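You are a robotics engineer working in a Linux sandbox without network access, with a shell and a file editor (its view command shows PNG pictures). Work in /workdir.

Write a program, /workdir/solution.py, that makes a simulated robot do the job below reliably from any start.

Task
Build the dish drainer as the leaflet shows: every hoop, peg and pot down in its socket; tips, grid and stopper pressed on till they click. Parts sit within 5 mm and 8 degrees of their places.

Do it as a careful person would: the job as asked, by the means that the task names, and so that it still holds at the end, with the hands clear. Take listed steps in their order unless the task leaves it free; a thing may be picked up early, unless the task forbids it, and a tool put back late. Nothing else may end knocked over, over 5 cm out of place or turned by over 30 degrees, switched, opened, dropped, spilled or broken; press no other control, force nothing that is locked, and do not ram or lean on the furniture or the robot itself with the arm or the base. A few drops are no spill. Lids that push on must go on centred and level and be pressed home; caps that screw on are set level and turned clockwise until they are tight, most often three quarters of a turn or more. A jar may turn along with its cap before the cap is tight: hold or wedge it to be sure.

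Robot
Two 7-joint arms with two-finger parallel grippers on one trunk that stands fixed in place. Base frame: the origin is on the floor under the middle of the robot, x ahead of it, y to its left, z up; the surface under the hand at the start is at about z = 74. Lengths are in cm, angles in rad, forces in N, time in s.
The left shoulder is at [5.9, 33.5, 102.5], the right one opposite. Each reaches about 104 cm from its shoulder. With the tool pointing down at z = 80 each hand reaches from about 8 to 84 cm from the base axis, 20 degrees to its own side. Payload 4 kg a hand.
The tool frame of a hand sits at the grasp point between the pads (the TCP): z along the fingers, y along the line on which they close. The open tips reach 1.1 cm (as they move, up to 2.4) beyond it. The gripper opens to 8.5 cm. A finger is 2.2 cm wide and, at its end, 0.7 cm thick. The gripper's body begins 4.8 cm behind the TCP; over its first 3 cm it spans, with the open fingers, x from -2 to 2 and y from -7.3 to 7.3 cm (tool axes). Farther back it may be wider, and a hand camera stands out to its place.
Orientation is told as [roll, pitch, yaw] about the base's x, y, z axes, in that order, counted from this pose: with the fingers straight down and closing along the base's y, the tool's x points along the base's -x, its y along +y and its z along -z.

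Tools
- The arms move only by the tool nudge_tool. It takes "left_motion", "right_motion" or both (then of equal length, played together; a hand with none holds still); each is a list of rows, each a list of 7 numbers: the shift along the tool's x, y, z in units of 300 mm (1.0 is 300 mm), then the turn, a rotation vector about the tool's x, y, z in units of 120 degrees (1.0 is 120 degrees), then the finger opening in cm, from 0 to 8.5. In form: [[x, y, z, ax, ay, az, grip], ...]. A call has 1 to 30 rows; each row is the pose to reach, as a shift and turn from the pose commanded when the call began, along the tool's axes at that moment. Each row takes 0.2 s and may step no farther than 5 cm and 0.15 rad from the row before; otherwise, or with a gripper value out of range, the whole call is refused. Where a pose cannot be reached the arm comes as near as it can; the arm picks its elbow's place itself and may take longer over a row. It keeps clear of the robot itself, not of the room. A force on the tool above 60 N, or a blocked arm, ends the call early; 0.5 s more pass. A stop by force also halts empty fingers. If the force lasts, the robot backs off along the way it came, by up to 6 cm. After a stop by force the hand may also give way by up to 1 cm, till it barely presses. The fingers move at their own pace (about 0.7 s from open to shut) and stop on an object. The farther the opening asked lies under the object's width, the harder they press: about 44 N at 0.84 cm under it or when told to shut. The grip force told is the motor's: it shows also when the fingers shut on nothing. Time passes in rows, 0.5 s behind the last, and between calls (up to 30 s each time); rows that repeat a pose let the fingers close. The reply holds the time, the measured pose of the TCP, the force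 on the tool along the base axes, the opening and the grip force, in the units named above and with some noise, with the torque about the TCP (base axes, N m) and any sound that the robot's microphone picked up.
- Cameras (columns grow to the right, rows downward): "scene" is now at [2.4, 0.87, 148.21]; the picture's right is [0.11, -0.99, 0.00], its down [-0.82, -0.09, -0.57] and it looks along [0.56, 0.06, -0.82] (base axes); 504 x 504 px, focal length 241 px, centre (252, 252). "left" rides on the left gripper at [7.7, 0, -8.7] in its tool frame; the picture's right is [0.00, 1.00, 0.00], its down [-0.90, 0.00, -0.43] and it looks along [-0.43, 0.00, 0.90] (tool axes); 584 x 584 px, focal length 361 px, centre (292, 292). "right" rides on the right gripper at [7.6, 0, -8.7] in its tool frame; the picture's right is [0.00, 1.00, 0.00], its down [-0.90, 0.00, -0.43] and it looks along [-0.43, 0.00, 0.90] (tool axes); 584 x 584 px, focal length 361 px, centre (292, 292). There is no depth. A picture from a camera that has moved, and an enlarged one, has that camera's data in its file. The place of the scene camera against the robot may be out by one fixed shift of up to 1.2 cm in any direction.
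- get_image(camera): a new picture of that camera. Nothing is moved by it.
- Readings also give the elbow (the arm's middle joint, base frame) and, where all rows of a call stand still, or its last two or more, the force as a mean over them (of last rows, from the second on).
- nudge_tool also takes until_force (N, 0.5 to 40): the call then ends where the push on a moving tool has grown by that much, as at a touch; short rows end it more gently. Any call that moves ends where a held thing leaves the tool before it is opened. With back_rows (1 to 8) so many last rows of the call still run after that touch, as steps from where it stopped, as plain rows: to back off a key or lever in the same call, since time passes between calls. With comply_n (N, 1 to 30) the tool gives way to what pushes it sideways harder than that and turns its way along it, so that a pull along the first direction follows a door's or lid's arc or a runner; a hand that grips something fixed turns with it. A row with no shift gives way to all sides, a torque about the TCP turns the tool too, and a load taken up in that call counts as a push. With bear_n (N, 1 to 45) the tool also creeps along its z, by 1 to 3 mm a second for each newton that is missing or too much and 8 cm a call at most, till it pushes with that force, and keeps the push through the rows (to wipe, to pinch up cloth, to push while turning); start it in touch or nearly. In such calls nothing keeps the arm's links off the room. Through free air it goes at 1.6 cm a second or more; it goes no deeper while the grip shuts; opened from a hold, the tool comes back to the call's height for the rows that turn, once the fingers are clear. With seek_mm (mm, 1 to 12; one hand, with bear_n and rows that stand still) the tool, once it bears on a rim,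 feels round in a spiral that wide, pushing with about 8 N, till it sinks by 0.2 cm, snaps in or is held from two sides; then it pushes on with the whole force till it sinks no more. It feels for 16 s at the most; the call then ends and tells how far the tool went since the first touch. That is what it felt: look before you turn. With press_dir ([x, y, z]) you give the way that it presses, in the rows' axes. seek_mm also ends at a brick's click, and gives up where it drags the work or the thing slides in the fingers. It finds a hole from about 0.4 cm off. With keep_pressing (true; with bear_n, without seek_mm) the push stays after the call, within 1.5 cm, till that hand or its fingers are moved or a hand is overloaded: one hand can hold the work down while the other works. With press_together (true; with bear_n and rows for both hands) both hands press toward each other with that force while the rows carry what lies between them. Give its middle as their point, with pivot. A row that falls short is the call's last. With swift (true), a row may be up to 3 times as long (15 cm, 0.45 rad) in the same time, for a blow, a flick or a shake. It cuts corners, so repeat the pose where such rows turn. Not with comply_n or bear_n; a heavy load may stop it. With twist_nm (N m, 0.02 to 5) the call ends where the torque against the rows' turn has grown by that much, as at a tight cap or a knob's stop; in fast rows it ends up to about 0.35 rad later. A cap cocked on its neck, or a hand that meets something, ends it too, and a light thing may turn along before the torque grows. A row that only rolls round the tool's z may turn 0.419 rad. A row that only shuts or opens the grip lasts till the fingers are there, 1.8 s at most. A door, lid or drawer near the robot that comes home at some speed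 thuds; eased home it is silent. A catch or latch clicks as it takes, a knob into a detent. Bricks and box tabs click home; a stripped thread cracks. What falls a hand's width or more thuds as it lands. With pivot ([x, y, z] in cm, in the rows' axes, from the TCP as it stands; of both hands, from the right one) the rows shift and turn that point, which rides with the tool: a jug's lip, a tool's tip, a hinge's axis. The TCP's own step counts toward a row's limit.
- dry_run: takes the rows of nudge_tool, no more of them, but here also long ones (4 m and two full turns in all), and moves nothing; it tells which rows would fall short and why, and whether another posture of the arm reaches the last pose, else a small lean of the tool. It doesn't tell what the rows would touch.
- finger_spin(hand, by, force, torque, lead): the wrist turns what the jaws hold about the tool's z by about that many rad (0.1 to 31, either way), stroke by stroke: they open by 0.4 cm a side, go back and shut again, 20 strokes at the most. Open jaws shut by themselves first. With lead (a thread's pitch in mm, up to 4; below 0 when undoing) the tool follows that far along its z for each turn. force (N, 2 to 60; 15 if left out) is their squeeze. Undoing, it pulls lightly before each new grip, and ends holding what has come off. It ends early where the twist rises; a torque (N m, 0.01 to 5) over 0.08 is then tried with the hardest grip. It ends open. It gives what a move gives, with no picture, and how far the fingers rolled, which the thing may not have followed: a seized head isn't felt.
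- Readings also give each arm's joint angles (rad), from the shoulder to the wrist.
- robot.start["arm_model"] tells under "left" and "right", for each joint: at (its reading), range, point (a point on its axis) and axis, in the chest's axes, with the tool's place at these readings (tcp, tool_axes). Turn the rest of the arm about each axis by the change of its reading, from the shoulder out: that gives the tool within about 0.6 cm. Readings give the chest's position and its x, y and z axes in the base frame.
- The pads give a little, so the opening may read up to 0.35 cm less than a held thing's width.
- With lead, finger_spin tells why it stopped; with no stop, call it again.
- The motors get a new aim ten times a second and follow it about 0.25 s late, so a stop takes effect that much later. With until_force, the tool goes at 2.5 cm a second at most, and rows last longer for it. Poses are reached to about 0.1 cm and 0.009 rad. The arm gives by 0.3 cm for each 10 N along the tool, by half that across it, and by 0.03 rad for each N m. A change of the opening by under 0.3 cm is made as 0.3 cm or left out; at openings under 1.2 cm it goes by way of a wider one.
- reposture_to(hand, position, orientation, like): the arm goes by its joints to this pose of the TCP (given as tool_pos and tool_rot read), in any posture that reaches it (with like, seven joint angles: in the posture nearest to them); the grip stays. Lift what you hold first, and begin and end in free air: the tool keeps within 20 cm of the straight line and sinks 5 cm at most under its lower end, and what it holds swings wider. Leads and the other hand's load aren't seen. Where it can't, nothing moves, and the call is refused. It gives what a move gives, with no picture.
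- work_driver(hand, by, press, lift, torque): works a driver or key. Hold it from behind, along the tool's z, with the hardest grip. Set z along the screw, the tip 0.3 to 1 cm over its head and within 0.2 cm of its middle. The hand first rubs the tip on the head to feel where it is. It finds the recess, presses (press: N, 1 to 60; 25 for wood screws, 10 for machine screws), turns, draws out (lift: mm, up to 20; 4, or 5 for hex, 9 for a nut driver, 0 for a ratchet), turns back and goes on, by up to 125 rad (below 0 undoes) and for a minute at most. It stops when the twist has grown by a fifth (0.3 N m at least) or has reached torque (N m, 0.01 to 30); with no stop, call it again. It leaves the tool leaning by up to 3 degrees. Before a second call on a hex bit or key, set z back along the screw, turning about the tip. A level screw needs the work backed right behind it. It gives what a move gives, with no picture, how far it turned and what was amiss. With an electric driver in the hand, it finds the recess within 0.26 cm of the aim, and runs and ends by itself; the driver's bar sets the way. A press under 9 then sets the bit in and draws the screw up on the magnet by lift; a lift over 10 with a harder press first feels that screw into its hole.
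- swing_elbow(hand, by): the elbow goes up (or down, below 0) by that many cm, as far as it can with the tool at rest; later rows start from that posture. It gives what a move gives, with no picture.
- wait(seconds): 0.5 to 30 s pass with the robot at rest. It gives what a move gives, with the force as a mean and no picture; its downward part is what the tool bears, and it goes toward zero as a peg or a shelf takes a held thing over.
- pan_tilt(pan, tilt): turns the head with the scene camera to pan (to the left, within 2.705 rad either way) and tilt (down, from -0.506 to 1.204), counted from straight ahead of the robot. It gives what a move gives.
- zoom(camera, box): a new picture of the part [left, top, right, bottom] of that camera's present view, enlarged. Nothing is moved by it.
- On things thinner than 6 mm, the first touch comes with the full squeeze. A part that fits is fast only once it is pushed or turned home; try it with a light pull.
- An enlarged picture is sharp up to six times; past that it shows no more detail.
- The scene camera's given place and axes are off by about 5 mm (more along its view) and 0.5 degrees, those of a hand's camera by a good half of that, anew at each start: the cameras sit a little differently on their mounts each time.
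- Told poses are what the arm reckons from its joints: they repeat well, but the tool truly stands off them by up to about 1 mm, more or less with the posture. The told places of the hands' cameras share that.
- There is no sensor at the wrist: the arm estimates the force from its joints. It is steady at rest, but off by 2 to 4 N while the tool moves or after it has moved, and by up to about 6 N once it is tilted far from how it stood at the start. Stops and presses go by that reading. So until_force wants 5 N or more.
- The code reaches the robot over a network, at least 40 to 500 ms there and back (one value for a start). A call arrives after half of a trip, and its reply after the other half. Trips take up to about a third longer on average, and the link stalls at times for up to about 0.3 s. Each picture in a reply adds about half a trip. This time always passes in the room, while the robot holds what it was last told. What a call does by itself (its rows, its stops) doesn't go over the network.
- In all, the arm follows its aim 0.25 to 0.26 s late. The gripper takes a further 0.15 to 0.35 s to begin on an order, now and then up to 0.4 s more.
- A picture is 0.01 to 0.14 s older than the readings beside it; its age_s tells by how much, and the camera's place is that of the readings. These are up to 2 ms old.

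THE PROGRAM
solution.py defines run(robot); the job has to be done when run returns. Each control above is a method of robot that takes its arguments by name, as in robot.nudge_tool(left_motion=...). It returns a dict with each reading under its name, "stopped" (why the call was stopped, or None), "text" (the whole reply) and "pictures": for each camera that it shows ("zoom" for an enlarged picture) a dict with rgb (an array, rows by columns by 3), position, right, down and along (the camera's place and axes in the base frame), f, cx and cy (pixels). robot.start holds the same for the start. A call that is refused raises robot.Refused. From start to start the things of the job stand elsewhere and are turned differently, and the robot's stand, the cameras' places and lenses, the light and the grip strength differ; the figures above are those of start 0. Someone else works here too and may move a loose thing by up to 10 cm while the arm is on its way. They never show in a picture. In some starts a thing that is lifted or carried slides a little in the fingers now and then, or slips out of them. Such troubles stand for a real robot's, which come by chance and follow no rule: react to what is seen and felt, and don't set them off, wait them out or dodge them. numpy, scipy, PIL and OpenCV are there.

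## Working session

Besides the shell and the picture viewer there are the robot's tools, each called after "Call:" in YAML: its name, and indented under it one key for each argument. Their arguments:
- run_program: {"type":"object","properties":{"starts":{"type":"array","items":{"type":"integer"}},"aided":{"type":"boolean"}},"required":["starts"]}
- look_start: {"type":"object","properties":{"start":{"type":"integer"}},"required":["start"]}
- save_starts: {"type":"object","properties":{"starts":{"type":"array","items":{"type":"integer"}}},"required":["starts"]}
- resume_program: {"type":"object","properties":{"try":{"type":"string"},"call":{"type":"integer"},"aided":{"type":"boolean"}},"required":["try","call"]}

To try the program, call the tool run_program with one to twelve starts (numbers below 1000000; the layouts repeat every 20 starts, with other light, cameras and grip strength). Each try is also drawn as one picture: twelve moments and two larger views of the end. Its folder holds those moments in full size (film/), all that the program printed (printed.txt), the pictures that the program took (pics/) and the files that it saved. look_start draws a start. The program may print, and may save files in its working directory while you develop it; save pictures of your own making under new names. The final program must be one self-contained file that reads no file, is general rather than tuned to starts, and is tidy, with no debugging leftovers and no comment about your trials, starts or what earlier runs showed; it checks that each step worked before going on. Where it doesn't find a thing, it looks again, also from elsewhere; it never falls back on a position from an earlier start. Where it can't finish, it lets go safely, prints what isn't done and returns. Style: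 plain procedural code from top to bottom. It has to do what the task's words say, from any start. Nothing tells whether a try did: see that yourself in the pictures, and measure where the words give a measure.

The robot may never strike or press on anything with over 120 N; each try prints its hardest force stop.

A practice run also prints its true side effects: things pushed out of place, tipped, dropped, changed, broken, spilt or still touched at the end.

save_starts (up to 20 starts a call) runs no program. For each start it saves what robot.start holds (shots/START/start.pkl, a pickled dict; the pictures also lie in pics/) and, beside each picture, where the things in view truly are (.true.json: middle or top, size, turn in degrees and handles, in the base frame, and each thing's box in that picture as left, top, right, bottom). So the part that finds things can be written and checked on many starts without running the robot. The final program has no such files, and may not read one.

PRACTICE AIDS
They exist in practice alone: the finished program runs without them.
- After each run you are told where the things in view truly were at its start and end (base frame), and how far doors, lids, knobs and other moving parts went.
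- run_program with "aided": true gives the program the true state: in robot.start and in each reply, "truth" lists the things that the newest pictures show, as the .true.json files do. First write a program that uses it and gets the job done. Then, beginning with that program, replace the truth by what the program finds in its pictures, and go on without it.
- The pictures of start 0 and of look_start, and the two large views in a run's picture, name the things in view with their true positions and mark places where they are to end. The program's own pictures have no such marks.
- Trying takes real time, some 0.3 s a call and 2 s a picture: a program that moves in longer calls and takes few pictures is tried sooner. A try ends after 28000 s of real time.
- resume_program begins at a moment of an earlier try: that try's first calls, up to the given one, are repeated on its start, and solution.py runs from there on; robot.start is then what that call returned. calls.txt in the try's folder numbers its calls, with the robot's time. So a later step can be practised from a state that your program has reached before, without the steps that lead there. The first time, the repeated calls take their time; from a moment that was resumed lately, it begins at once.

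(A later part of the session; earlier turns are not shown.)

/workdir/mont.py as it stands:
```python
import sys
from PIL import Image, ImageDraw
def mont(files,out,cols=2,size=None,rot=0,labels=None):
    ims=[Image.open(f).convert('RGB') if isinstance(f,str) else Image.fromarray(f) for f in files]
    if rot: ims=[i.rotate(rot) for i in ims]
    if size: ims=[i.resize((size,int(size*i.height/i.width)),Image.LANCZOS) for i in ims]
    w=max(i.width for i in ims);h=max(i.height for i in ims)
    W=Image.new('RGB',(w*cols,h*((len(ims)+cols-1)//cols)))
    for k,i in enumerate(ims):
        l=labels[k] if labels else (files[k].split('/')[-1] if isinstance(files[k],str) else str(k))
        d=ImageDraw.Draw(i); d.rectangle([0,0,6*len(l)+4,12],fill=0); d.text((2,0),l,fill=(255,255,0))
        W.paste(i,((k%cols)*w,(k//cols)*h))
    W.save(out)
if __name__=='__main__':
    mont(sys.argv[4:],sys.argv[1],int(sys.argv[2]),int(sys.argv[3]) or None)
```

```bash
cd /workdir; R=$(ls -d runs/* | tail -1); grep -v '^     q' $R/log.txt | sed -E 's/stopped in row ([0-9]+) \((left|right) hand\): the force on the tool changed by as much.*/TOUCH\1/; s/\[.stopped in.*//' > /tmp/l.txt; sed -n '/== low hoop \[46/,/== low hoop \[30/p' /tmp/l.txt | head -8 | cut -c1-200; sed -n '/== low hoop \[30/,$p' /tmp/l.txt | grep -E '==|truth [ae]|bear|until|\[.[A-Za-z]|stopped' | cut -c1-220 | grep -v "^ .*until_force': 10}  $"
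```

```text
== low hoop [46.  40.3 74.8] [43.6  11.72 75.  ]
  156.5 l [ 45.97  41.   103.98] err [-0.06 -0.14 -0.02] [-1. -4.  4.] F [-0.1, -1.8, 0.1] op 2.56   
  159.4 l [45.96 41.12 86.84] err [-0.07 -0.02  0.04] [-1. -5.  4.] F [-0.6, -1.1, 0.0] op 2.56   
  161.6 l [46.02 41.16 83.83] err [-0.01  0.02  0.03] [-1. -4.  4.] F [-1.2, -0.8, 1.4] op 2.56 {'until_force': 10}  
  163.4 l [46.01 41.21 83.82] err [-0.02  0.07  0.01] [ 4. -5.  1.] F [-0.9, 0.9, 1.4] op 1.47   
  165.1 l [46.   41.14 86.81] err [-0.03  0.    0.01] [-1.  4.  2.] F [0.4, -1.1, -0.6] op 1.22   
  167.9 l [ 45.99  41.18 103.93] err [-0.04  0.04 -0.07] [-1.  4.  2.] F [-0.6, -0.5, -0.2] op 1.22   
  170.5 l [ 43.34  12.44 103.89] err [-0.14 -0.12 -0.11] [-1.  1. -2.] F [-0.3, -0.4, 0.3] op 1.22   
== low hoop [30.7 33.4 74.8] [44.09  8.26 75.  ]
  190.8 l [30.68 33.33 85.18] err [-0.02 -0.07  1.23] [-7.  2.  4.] F [-1.1, -0.3, 1.6] op 2.62 {'until_force': 10} TOUCH4
  truth above ([45.7, 10.7, 75.3], -67.0, 90, [74.7, 75.9])
  207.9 l [42.45  5.89 80.9 ] err [-0.03  0.07 -2.64] [2. 0. 1.] F [-0.1, -1.0, 2.5] op 0.0 {'bear_n': 15}  
  truth end ([45.7, 10.7, 75.3], -67.0, 90, [74.7, 75.9], array([-1.99,  5.94,  1.3 ]))
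== low hoop [45.7 32.8 74.8] [44.58  4.79 75.  ]
  221.3 l [45.77 32.79 85.28] err [ 0.07 -0.01  1.33] [-2. -2. -3.] F [-1.5, 0.6, 1.2] op 2.59 {'until_force': 10} TOUCH3
  truth above ([45.7, 10.7, 75.3], -67.0, 90, [74.7, 75.9])
  238.3 l [43.45 -1.11 80.63] err [ 0.    0.   -2.92] [ 1.  0. -1.] F [0.2, 0.1, 0.5] op 0.0 {'bear_n': 15}  
  truth end ([45.7, 10.7, 75.3], -67.0, 90, [74.7, 75.9], array([-1.99,  5.94,  1.3 ]))
== glass peg [ 27.8 -27.2  74.8] [30.64 19.19 75.  ]
  truth above ([30.6, 19.2, 82.7], -60.0, 0, [77.3, 88.1])
  284.4 r [30.56 19.32 84.9 ] err [-0.08  0.12  0.19] [ 2. -0. -3.] F [-3.6, -1.1, 15.3] op 1.41 {'bear_n': 15}  
  truth end ([30.5, 19.3, 80.1], -60.0, 1, [74.7, 85.5], array([-12.63,  -7.92,   6.1 ]))
== glass peg [ 34.  -26.7  74.8] [31.68 11.77 75.  ]
  311.1 r [33.34 11.96 89.64] err [1.66 0.19 2.09] [ 39. -28. -27.] F [-2.2, -3.0, 1.0] op 1.41  stopped in row 6 (left hand): the arm was blocked (hand on the other arm); the commanded pose is now the measured one ['sto
  truth above ([33.3, 12.1, 84.8], -62.0, 3, [79.4, 90.2])
  313.0 r [29.93 11.52 87.55] err [-0.13  0.09  0.1 ] [-2.  3.  1.] F [-1.7, -1.7, -2.9] op 1.41   ['stops so far: 1']
  316.4 r [29.94 11.48 84.96] err [-0.12  0.05  0.31] [-3.  3.  1.] F [-2.3, -0.2, 1.0] op 1.41 {'until_force': 10} TOUCH10
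  318.4 r [29.96 11.53 84.96] err [0.02 0.05 0.  ] [0. 0. 0.] F [-3.5, -2.6, 15.2] op 1.41 {'bear_n': 15}  ['stops so far: 1']
  320.6 r [29.96 11.52 84.96] err [ 0.   -0.01  0.  ] [-0.  2.  0.] F [-1.2, -0.2, 1.7] op 2.5   ['stops so far: 1']
  323.0 r [29.94 11.44 87.06] err [-0.02 -0.09 -0.9 ] [ 0. -0. -0.] F [0.9, 0.9, -2.8] op 2.5   ['stops so far: 1']
  324.9 r [ 30.12  11.36 104.11] err [ 0.06 -0.07  0.11] [2. 0. 1.] F [-0.8, -0.3, -3.4] op 2.5   ['stops so far: 1']
  truth end ([29.8, 11.4, 80.1], -60.0, 0, [74.7, 85.5], array([-4.9 , -9.71,  6.1 ]))
== glass peg [ 40.1 -26.2  74.8] [32.72  4.34 75.  ]
  328.1 r [ 40.1  -26.3  103.92] err [ 0.   -0.1  -0.08] [-1. -2. -0.] F [-2.2, 0.6, -2.9] op 2.88   ['stops so far: 1']
  330.1 r [ 40.03 -26.2   87.95] err [-0.07  0.   -0.1 ] [ 1. -3.  0.] F [-0.2, -1.5, -2.1] op 2.88   ['stops so far: 1']
  332.3 r [ 40.07 -26.2   84.95] err [-0.03  0.   -0.1 ] [ 1. -3.  0.] F [-0.4, -0.4, -0.2] op 2.88 {'until_force': 10}  ['stops so far: 1']
  334.3 r [ 40.09 -26.21  84.99] err [-0.   -0.01 -0.03] [ 1. -2.  0.] F [-0.3, -0.6, -0.1] op 1.41   ['stops so far: 1']
  336.0 r [ 40.1  -26.16  88.06] err [0.   0.04 0.01] [ 1.  5. -2.] F [-2.4, -0.3, -2.4] op 1.41   ['stops so far: 1']
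  337.9 r [ 40.16 -26.22 104.06] err [ 0.06 -0.02  0.06] [ 1.  3. -2.] F [-2.8, -1.4, -1.5] op 1.41   ['stops so far: 1']
  341.2 r [ 32.73   4.28 103.96] err [ 0.01 -0.06 -0.04] [ 0. -2.  0.] F [-0.9, -1.6, -1.5] op 1.41   ['stops so far: 1']
  344.2 r [32.75  4.41 87.55] err [0.03 0.07 0.  ] [ 0. -2. -2.] F [-1.4, 0.7, -1.3] op 1.41   ['stops so far: 1']
  truth above ([32.8, 4.4, 82.8], -60.0, 0, [77.4, 88.2])
  345.4 r [32.68  4.27 87.48] err [ 0.03 -0.01  0.03] [ 0. -2.  0.] F [-1.2, 1.7, -0.7] op 1.41   ['stops so far: 1']
  348.4 r [32.65  4.35 84.9 ] err [0.   0.07 0.25] [ 5. -2. -1.] F [-0.4, 0.3, 4.7] op 1.41 {'until_force': 10}  ['stops so far: 1']
  350.3 r [32.68  4.4  84.88] err [0.03 0.1  0.17] [ 1. -3. -0.] F [-2.3, -1.8, 14.9] op 1.41 {'bear_n': 15}  ['stops so far: 1']
  352.6 r [32.67  4.39 84.87] err [-0.01 -0.01 -0.01] [0. 0. 0.] F [-1.1, -0.8, 0.4] op 2.5   ['stops so far: 1']
  354.1 r [32.65  4.32 87.17] err [-0.03 -0.08 -0.71] [0. 0. 0.] F [-2.7, -0.2, -3.5] op 2.5   ['stops so far: 1']
  356.3 r [ 32.69   4.26 104.03] err [ 0.04 -0.02  0.03] [-4.  2.  2.] F [-1.4, -1.7, -0.4] op 2.5   ['stops so far: 1']
  truth end ([32.7, 4.4, 80.1], -60.0, 0, [74.7, 85.5], array([ 2.44, -7.82,  6.1 ]))
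== peg tip [ 42.3 -21.8  74.8] [30.5 19.3 84.6]
  358.8 r [ 42.36 -21.88 103.92] err [ 0.06 -0.08 -0.08] [-3.  4.  1.] F [-0.4, 1.4, -0.8] op 3.49   ['stops so far: 1']
  361.2 r [ 42.29 -21.72  80.5 ] err [-0.01  0.08 -0.03] [-3.  4.  1.] F [0.5, 0.3, -0.9] op 3.49   ['stops so far: 1']
  363.4 r [ 42.21 -21.77  77.46] err [-0.09  0.03 -0.07] [-2.  5.  3.] F [-2.0, -0.7, -0.5] op 3.49 {'until_force': 10}  ['stops so far: 1']
  365.4 r [ 42.22 -21.78  77.5 ] err [-0.06  0.01 -0.01] [-1.  4.  2.] F [-1.9, -0.8, -0.1] op 2.08   ['stops so far: 1']
  367.2 r [ 42.31 -21.78  80.56] err [0.01 0.02 0.03] [-2.  4.  1.] F [-1.6, -0.7, -1.6] op 2.08   ['stops so far: 1']
  369.5 r [ 42.31 -21.85 104.01] err [ 0.01 -0.05  0.01] [ 1.  3. -2.] F [-0.7, 0.3, -2.6] op 2.08   ['stops so far: 1']
  371.5 r [ 41.99 -12.   112.06] err [-0.01  0.    0.06] [ 3. -4.  2.] F [-0.7, -0.9, -2.5] op 2.08   ['stops so far: 1']
  375.2 r [ 41.98 -12.08 111.97] err [-0.02 -0.08 -0.03] [ 3.  2. -3.] F [-1.2, -2.8, -0.5] op 2.08   ['stops so far: 1']
  378.7 r [ 30.53  19.31 103.95] err [ 0.03  0.01 -0.05] [-3. -5. -2.] F [-1.0, -2.0, -1.5] op 2.08   ['stops so far: 1']
  380.9 r [30.56 19.25 88.99] err [ 0.06 -0.05 -0.04] [ 0. -2.  0.] F [-1.9, -0.1, -0.3] op 2.08   ['stops so far: 1']
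  truth above ([30.6, 19.3, 87.2], -9.0, 0, [86.3, 88.1])
  382.1 r [30.44 19.27 88.92] err [ 0.04 -0.03 -0.01] [ 0. -2.  0.] F [0.5, 0.0, -0.5] op 2.08   ['stops so far: 1']
  384.6 r [30.42 19.41 87.95] err [0.02 0.11 1.22] [ 0. -2.  0.] F [-1.2, 0.2, -1.7] op 2.08 {'until_force': 10} TOUCH8
  386.6 r [30.57 19.66 87.83] err [ 0.15  0.25 -0.12] [13. -7.  0.] F [-2.3, -0.8, 13.2] op 2.08 {'bear_n': 15}  ['stops so far: 1']
  388.6 r [30.58 19.73 87.37] err [ 0.01  0.07 -0.46] [ 4. -2. -1.] F [-1.3, -1.4, 24.2] op 2.08 {'bear_n': 25}  ['heard: snap', 'stops so far: 1']
  390.6 r [30.63 19.81 86.62] err [ 0.05  0.08 -0.75] [-1. -3.  1.] F [-0.3, -1.2, 29.1] op 2.08 {'bear_n': 35}  ['stops so far: 1']
  392.6 r [30.74 20.03 85.86] err [ 0.11  0.22 -0.76] [ 7. -5. -2.] F [0.4, -1.3, 38.4] op 2.08 {'bear_n': 45}  ['stops so far: 1']
  394.9 r [30.73 20.04 85.75] err [-0.01  0.01 -0.11] [-5.  1. -0.] F [-1.6, -2.0, -1.5] op 3.07   ['stops so far: 1']
  396.4 r [30.5  19.36 86.03] err [-0.24 -0.67 -2.8 ] [-21.  22.  -0.] F [-0.8, 0.1, -1.7] op 3.07   ['stops so far: 1']
  398.4 r [ 30.3   19.27 104.04] err [-0.1  -0.03  0.04] [ 4.  3. -2.] F [-1.2, -0.2, -2.9] op 3.07   ['stops so far: 1']
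  truth end ([30.4, 19.3, 85.6], -12.0, 1, [84.7, 86.5], array([-12.64,  -8.02,  11.6 ]))
== peg tip [ 37.3 -22.1  74.8] [29.8 11.4 84.6]
  401.8 r [ 37.3  -22.09 104.08] err [0.   0.01 0.08] [-2. -1.  3.] F [-1.0, -0.2, -1.1] op 3.49   ['stops so far: 1']
  404.2 r [ 37.3  -22.07  80.67] err [0.   0.03 0.14] [-2.  1.  3.] F [-1.2, -2.0, -1.6] op 3.49   ['stops so far: 1']
  406.4 r [ 37.32 -22.12  77.54] err [ 0.02 -0.02  0.01] [-2.  1.  3.] F [0.8, -0.4, -0.3] op 3.49 {'until_force': 10}  ['stops so far: 1']
  408.2 r [ 37.33 -22.11  77.54] err [ 0.02 -0.    0.01] [-1.  0.  2.] F [0.8, -0.5, 0.1] op 2.08   ['stops so far: 1']
  409.9 r [ 37.32 -22.09  80.63] err [0.02 0.01 0.1 ] [-2. -1.  3.] F [-0.6, -0.6, -2.5] op 2.08   ['stops so far: 1']
  412.1 r [ 37.25 -22.11 104.04] err [-0.05 -0.01  0.04] [-2.  1.  3.] F [-1.8, 0.0, -0.9] op 2.08   ['stops so far: 1']
  414.9 r [ 29.98  11.45 103.97] err [ 0.18  0.05 -0.03] [ 3. -7. -5.] F [-0.7, -0.8, -1.9] op 2.08   ['stops so far: 1']
  416.9 r [29.86 11.36 89.03] err [ 0.06 -0.04  0.  ] [ 4.  3. -5.] F [-1.9, 0.3, 0.1] op 2.08   ['stops so far: 1']
  truth above ([29.8, 11.3, 87.2], -178.0, 0, [86.3, 88.1])
  418.1 r [29.87 11.54 88.95] err [0.07 0.04 0.02] [ 4.  3. -5.] F [-1.5, -0.9, -0.3] op 2.08   ['stops so far: 1']
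  420.6 r [29.85 11.61 87.96] err [0.05 0.11 1.23] [ 2. -5.  5.] F [0.0, 0.4, -3.0] op 2.08 {'until_force': 10} TOUCH7
  422.6 r [29.95 11.79 87.86] err [ 0.1   0.18 -0.1 ] [ 7. -3. -2.] F [-0.4, -1.3, 15.8] op 2.08 {'bear_n': 15}  ['stops so far: 1']
  424.6 r [30.06 11.97 87.36] err [ 0.11  0.18 -0.5 ] [ 2. -3.  0.] F [-1.2, -0.4, 25.7] op 2.08 {'bear_n': 25}  ['heard: snap', 'stops so far: 1']
  426.5 r [30.13 11.99 86.63] err [ 0.07  0.02 -0.73] [-1. -4. -0.] F [-0.7, -0.9, 27.3] op 2.08 {'bear_n': 35}  ['stops so far: 1']
  428.5 r [30.06 12.03 84.33] err [-0.07  0.04 -2.3 ] [3. 2. 3.] F [-2.0, -0.2, 25.4] op 2.11 {'bear_n': 45}  ['stops so far: 1']
  430.9 r [30.03 11.93 84.12] err [-0.03 -0.1  -0.21] [-1.  2. -3.] F [-2.7, -0.1, -0.7] op 3.14   ['stops so far: 1']
  432.4 r [29.91 11.55 85.78] err [-0.14 -0.45 -1.5 ] [-11.   8.  -2.] F [-2.4, -0.7, -2.5] op 3.14   ['stops so far: 1']
  435.2 r [ 29.85  11.57 103.92] err [ 0.05  0.07 -0.08] [ 3.  2. -4.] F [-1.5, -1.0, 0.3] op 3.14   ['stops so far: 1']
  truth end ([29.6, 11.6, 85.6], 168.0, 0, [84.7, 86.5], array([-5.13, -9.88, 11.6 ]))
== peg tip [ 31.9 -15.   74.8] [32.7  4.4 84.6]
  437.7 r [ 31.87 -14.99 103.97] err [-0.03  0.01 -0.03] [-1.  3. -4.] F [0.1, 0.7, -2.4] op 3.52   ['stops so far: 1']
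  440.1 r [ 31.8  -15.01  80.56] err [-0.1  -0.01  0.03] [-2.  3. -2.] F [-1.4, -0.6, -0.7] op 3.52   ['stops so far: 1']
  442.3 r [ 31.79 -15.04  77.53] err [-0.11 -0.04  0.  ] [-2.  3. -2.] F [0.5, -1.8, 0.2] op 3.52 {'until_force': 10}  ['stops so far: 1']
  444.1 r [ 31.81 -15.03  77.53] err [-0.06 -0.02  0.  ] [-2.  2. -1.] F [0.5, -1.8, 0.2] op 2.08   ['stops so far: 1']
  445.9 r [ 31.91 -15.11  80.52] err [ 0.01 -0.11 -0.01] [-2.  3. -4.] F [-0.6, -0.9, -2.7] op 2.08   ['stops so far: 1']
  448.1 r [ 31.84 -15.01 104.09] err [-0.06 -0.01  0.09] [-2.  3. -2.] F [-0.1, -0.2, -1.8] op 2.08   ['stops so far: 1']
  450.2 r [ 32.6    4.42 103.97] err [-0.1   0.02 -0.03] [-2. -0.  3.] F [-0.7, -0.9, -1.1] op 2.08   ['stops so far: 1']
  452.4 r [32.62  4.4  89.05] err [-0.08  0.    0.02] [-2. -0.  3.] F [-0.9, 0.7, -1.5] op 2.08   ['stops so far: 1']
  truth above ([32.7, 4.4, 87.2], -34.0, 0, [86.3, 88.1])
  454.3 r [32.74  4.42 88.95] err [0.04 0.02 0.02] [-2. -0.  1.] F [-0.6, -0.6, -1.8] op 2.08   ['stops so far: 1']
  456.6 r [32.72  4.45 88.04] err [0.02 0.05 1.31] [ 0. -3.  3.] F [-1.9, -1.8, -0.2] op 2.08 {'until_force': 10} TOUCH7
  458.6 r [32.82  4.69 87.91] err [ 0.1   0.24 -0.13] [ 8. -8.  0.] F [-1.0, -2.8, 14.7] op 2.08 {'bear_n': 15}  ['stops so far: 1']
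  460.6 r [32.84  4.76 87.4 ] err [ 0.02  0.07 -0.51] [ 0. -2. -0.] F [0.3, -1.7, 21.5] op 2.08 {'bear_n': 25}  ['heard: snap', 'stops so far: 1']
  462.5 r [32.96  4.88 86.75] err [ 0.12  0.12 -0.65] [ 1. -7. -2.] F [-2.2, -2.7, 27.7] op 2.08 {'bear_n': 35}  ['stops so far: 1']
  464.5 r [33.    4.87 84.65] err [ 0.04 -0.01 -2.1 ] [ 2.  0. -1.] F [0.1, -0.5, 26.3] op 2.08 {'bear_n': 45}  ['stops so far: 1']
  467.3 r [32.98  4.87 84.64] err [-0.02  0.   -0.01] [-0.  2.  1.] F [0.8, -1.8, -0.3] op 3.14   ['stops so far: 1']
  468.9 r [32.73  4.45 86.08] err [-0.27 -0.42 -1.57] [-10.  17.   1.] F [-1.5, -0.1, -4.2] op 3.14   ['stops so far: 1']
  471.1 r [ 32.72   4.43 104.02] err [0.02 0.03 0.02] [ 2. -3.  1.] F [-1.4, -2.3, -1.8] op 3.14   ['stops so far: 1']
  truth end ([32.7, 4.5, 85.6], -24.0, 0, [84.7, 86.5], array([ 2.34, -7.8 , 11.6 ]))
== cutlery pot [ 52.3 -36.9  74.8] [48.46 -2.74 75.  ]
  474.6 r [ 52.28 -36.95 103.99] err [-0.02 -0.05 -0.01] [ 5.  5. -4.] F [-3.0, 1.2, -1.3] op 6.72   ['stops so far: 1']
  476.8 r [ 52.28 -36.94  87.36] err [-0.02 -0.04 -0.  ] [-3. -0. -3.] F [-2.8, -1.4, -0.6] op 6.72   ['stops so far: 1']
  479.0 r [ 52.26 -36.99  84.36] err [-0.04 -0.09 -0.  ] [-3.  2. -3.] F [-0.3, -1.9, 1.7] op 6.72 {'until_force': 10}  ['stops so far: 1']
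  481.3 r [ 52.26 -36.99  84.41] err [-0.03 -0.07  0.05] [-2. -1. -2.] F [-0.3, -1.9, 2.0] op 5.28   ['stops so far: 1']
  482.9 r [ 52.3  -36.96  87.42] err [ 0.   -0.06  0.06] [-3. -0. -3.] F [-0.4, -1.6, -2.5] op 5.28   ['stops so far: 1']
  485.1 r [ 52.33 -36.92 104.03] err [ 0.03 -0.02  0.03] [-3. -0. -3.] F [-1.5, 0.8, -2.4] op 5.28   ['stops so far: 1']
  488.4 r [ 41.88 -12.03 112.07] err [-0.12 -0.03  0.07] [ 7. -2.  3.] F [-1.1, -2.5, 0.0] op 5.28   ['stops so far: 1']
  492.3 r [ 41.9  -12.06 111.98] err [-0.1  -0.06 -0.02] [0. 2. 0.] F [-3.2, -2.0, 0.5] op 5.28   ['stops so far: 1']
  496.5 r [ 48.39  -2.73 103.97] err [-0.07  0.01 -0.03] [-1. -4.  0.] F [-0.3, -0.3, -0.9] op 5.28   ['stops so far: 1']
  498.6 r [48.61 -2.3  87.81] err [0.15 0.44 1.05] [48. -5.  3.] F [-0.8, -0.4, 17.2] op 5.28   ['stops so far: 1']
  truth above ([48.7, -2.0, 83.1], 55.0, 3, [78.0, 88.2])
  499.8 r [48.38 -3.06 87.09] err [0.16 0.42 0.43] [  6.  10. -12.] F [0.2, 9.2, 23.3] op 5.28   ['stops so far: 1']
  501.7 r [48.4  -3.97 85.49] err [ 0.18 -0.49  1.53] [-52.   7. -21.] F [0.8, -6.0, -14.8] op 5.28 {'until_force': 10} TOUCH4
  503.7 r [48.48 -3.51 84.95] err [ 0.08  0.46 -0.54] [31.  2.  2.] F [-4.3, -7.1, 12.0] op 5.28 {'bear_n': 15}  ['stops so far: 1']
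  506.5 r [48.44 -4.17 84.47] err [-0.04 -0.66 -0.48] [-35.   1. -12.] F [-0.1, -5.1, -5.8] op 6.27   ["right hand out of reach, approached as far as the arm can: row 1 (row 1: the arm can't take that pose from this post
  508.1 r [48.3  -4.2  85.89] err [-0.14 -0.03 -1.58] [-37.   4.  -5.] F [2.0, -10.1, -25.2] op 6.27   ['stops so far: 1']
  509.9 r [47.12 -4.51 88.2 ] err [ -1.1   -1.03 -15.8 ] [-140.  149.  -30.] F [-3.0, -4.9, -8.0] op 6.37  stopped in row 4 (right hand): the arm was blocked (hand on the other arm); the commanded pose is now the measure
  truth end ([45.7, -5.3, 81.1], 52.0, 11, [75.7, 86.5], array([13.85,  3.71,  7.1 ]))
== cutlery grid [ 41.4 -34.1  74.8] [45.7 -5.3 85.7]
  513.5 r [ 41.37 -34.04 103.66] err [-0.03  0.06 -0.34] [ 13. -10.  -1.] F [-1.6, -1.5, -1.1] op 7.39   ['stops so far: 2']
  516.8 r [ 41.6  -33.87  79.69] err [ 0.2   0.23 -0.22] [ 13. -10.  -1.] F [-0.5, 0.4, -0.3] op 7.39   ['stops so far: 2']
  519.0 r [ 41.56 -33.94  76.73] err [ 0.16  0.16 -0.18] [ 13. -10.   1.] F [-0.1, -0.9, -0.8] op 7.39 {'until_force': 10}  ['stops so far: 2']
  521.5 r [ 41.57 -33.95  76.76] err [ 0.13  0.11 -0.11] [ 4. -4.  7.] F [-0.9, -1.0, -1.6] op 5.95   ['stops so far: 2']
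  523.3 r [ 41.44 -33.99  79.85] err [ 0.04  0.11 -0.06] [ 5.  0. -1.] F [-1.7, -0.7, -1.1] op 5.95   ['stops so far: 2']
  525.7 r [ 41.31 -34.1  103.92] err [-0.09  0.   -0.08] [ 5. -4. -1.] F [-1.1, -0.3, -1.7] op 5.95   ['stops so far: 2']
  529.1 r [ 41.91 -11.98 111.96] err [-0.09  0.02 -0.04] [ 0. -2. -0.] F [-0.3, -1.9, -1.8] op 5.95   ['stops so far: 2']
  533.3 r [ 41.95 -12.02 111.96] err [-0.05 -0.02 -0.04] [-2. -3.  2.] F [-1.1, -2.5, 0.0] op 5.95   ['stops so far: 2']
  536.3 r [ 45.71  -5.24 104.01] err [0.01 0.06 0.01] [ 3. -5.  0.] F [-0.6, -0.9, -0.3] op 5.95   ['stops so far: 2']
  538.3 r [45.65 -5.32 89.48] err [-0.05 -0.02 -0.03] [ 3. -5.  0.] F [-1.8, 0.0, -0.8] op 5.95   ['stops so far: 2']
  truth above ([45.8, -5.3, 88.1], 8.0, 1, [87.5, 88.8])
  539.5 r [45.57 -5.31 89.38] err [-0.03 -0.01 -0.03] [ 1.  5. -1.] F [-0.1, -1.2, -1.3] op 5.95   ['stops so far: 2']
  542.1 r [45.57 -5.24 87.16] err [-0.03  0.06 -0.05] [-1.  5. -1.] F [-0.2, -1.1, 0.5] op 5.95 {'until_force': 10}  ['stops so far: 2']
  544.1 r [45.55 -5.26 84.56] err [-0.04  0.03 -2.64] [-1.  4. -0.] F [-1.1, -1.9, 0.7] op 5.95 {'bear_n': 15}  ['stops so far: 2']
  546.0 r [45.6  -5.25 81.64] err [ 0.05  0.01 -2.92] [ 0. -2.  0.] F [-1.6, -1.4, -0.3] op 5.95 {'bear_n': 25}  ['stops so far: 2']
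  548.1 r [45.61 -5.25 78.68] err [ 0.01  0.   -2.96] [0. 0. 0.] F [-1.5, 2.1, 2.1] op 5.95 {'bear_n': 35}  ['stops so far: 2']
  550.1 r [45.63 -5.21 78.18] err [ 0.02  0.04 -0.5 ] [ 14. -13.   4.] F [-10.7, -9.2, 43.1] op 5.95 {'bear_n': 45}  ['stops so far: 2']
  552.9 r [45.73 -5.18 78.21] err [0.1  0.03 0.03] [2. 0. 2.] F [-1.9, 1.2, -1.5] op 7.04   ['stops so far: 2']
  554.4 r [45.62 -5.22 79.05] err [-0.04 -0.02 -2.14] [-14.  10.   1.] F [-1.1, 0.1, -2.8] op 7.04   ['stops so far: 2']
  556.9 r [ 45.6   -5.31 104.08] err [-0.   -0.01  0.08] [ 5.  3. -2.] F [-1.8, 0.9, -1.3] op 7.04   ['stops so far: 2']
  truth end ([45.9, -5.2, 76.9], 8.0, 0, [76.3, 77.5], array([13.78,  3.92,  2.9 ]))
== brush pot [ 53.8 -21.2  74.8] [40.54 -3.85 75.  ]
  559.6 r [ 53.7  -21.12 103.97] err [-0.1   0.08 -0.03] [-5. -2.  2.] F [-0.3, -0.6, -0.4] op 6.75   ['stops so far: 2']
  562.0 r [ 53.75 -21.17  84.36] err [-0.05  0.03 -0.  ] [ 4.  3. -7.] F [-1.0, -1.7, 0.9] op 6.75   ['stops so far: 2']
  564.1 r [ 53.75 -21.3   82.92] err [-0.05 -0.1   1.56] [-2. -2. -5.] F [-2.1, -1.9, -0.6] op 6.75 {'until_force': 10} TOUCH3
  566.6 r [ 53.75 -21.16  82.99] err [0.   0.14 0.07] [ 2. -0.  0.] F [-1.6, -1.5, -2.3] op 5.25   ['stops so far: 2']
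  568.0 r [ 53.77 -21.1   84.39] err [-0.03  0.1   0.03] [-0.  2.  3.] F [-0.8, -1.4, -2.0] op 5.25   ['stops so far: 2']
  569.9 r [ 53.77 -21.14 104.01] err [-0.03  0.06  0.01] [-0.  2.  3.] F [-0.6, -1.8, -1.1] op 5.25   ['stops so far: 2']
  572.3 r [ 42.05 -12.   111.96] err [ 0.05  0.   -0.04] [0. 0. 3.] F [-0.8, -0.5, -0.8] op 5.25   ['stops so far: 2']
  576.2 r [ 42.   -12.02 112.  ] err [ 0.   -0.02  0.  ] [-4. -4.  4.] F [-1.0, -3.2, 1.0] op 5.25   ['stops so far: 2']
  579.9 r [ 40.51  -3.94 104.03] err [-0.03 -0.09  0.03] [ 5. -3.  0.] F [-0.3, -1.6, -0.7] op 5.25   ['stops so far: 2']
  582.3 r [40.46 -3.83 83.99] err [-0.08  0.02  0.23] [ 0. -3.  1.] F [-1.0, 1.0, 6.3] op 5.25   ['stops so far: 2']
  truth above ([41.4, -3.9, 79.6], 87.0, 17, [75.7, 83.5])
  583.5 r [39.69 -3.67 83.71] err [0.01 0.14 0.05] [ 7. -3.  1.] F [0.0, 1.2, 2.0] op 5.25   ['stops so far: 2']
  585.2 r [39.48 -3.55 83.5 ] err [-0.2   0.26  2.54] [ 9. -3.  3.] F [0.3, -1.2, 0.1] op 5.25 {'until_force': 10} TOUCH4
  587.2 r [39.49 -3.54 83.51] err [0.01 0.01 0.01] [-3. -6. -0.] F [-3.8, -3.8, 14.7] op 5.25 {'bear_n': 15}  ['stops so far: 2']
  589.4 r [39.5  -3.56 83.52] err [ 0.01 -0.02  0.01] [ 4.  3. -2.] F [0.5, -1.0, -1.0] op 6.34   ['stops so far: 2']
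  591.8 r [39.64 -3.56 85.71] err [ 0.15 -0.02 -0.8 ] [ 3.  2. -1.] F [-1.2, 0.0, -0.9] op 6.34   ['stops so far: 2']
  593.8 r [ 39.73  -3.77 104.09] err [0.05 0.04 0.09] [ 2. -3.  3.] F [-1.3, -0.4, -2.8] op 6.34   ['stops so far: 2']
  truth end ([40.0, -3.7, 78.5], 93.0, 16, [74.5, 82.5], array([11.47, -1.71,  4.5 ]))
  597.9 r [ 35.01 -44.85 106.15] err [0.01 0.15 0.15] [-3. -0. -2.] F [-1.4, -1.9, -1.5] op 6.34   ['stops so far: 2']
  600.6 l [ 38.7   28.25 108.05] err [-1.3  -1.75 -3.95] [134. -67. 104.] F [0.1, -2.1, -1.5] op 2.21   ['stops so far: 2']
  603.5 l [ 35.04  45.05 106.11] err [0.04 0.05 0.11] [ 4.  0. -2.] F [-0.7, -1.4, -1.0] op 2.21   ['stops so far: 2']
```

```bash
cd /workdir; R=$(ls -d runs/* | tail -1); python3 - <<E
import pickle,glob
from mont import mont
fs=['$R/st.pkl']+['$R/%s_%s.pkl'%(a,b) for a in ('peg','tip','cut','grid','brush') for b in ('own','side','under')]
mont([pickle.load(open(f,'rb'))[0]['rgb'] for f in fs],'v/a.png',4,420,labels=[f.split('/')[-1] for f in fs])
E
```

```text
(no output)
```

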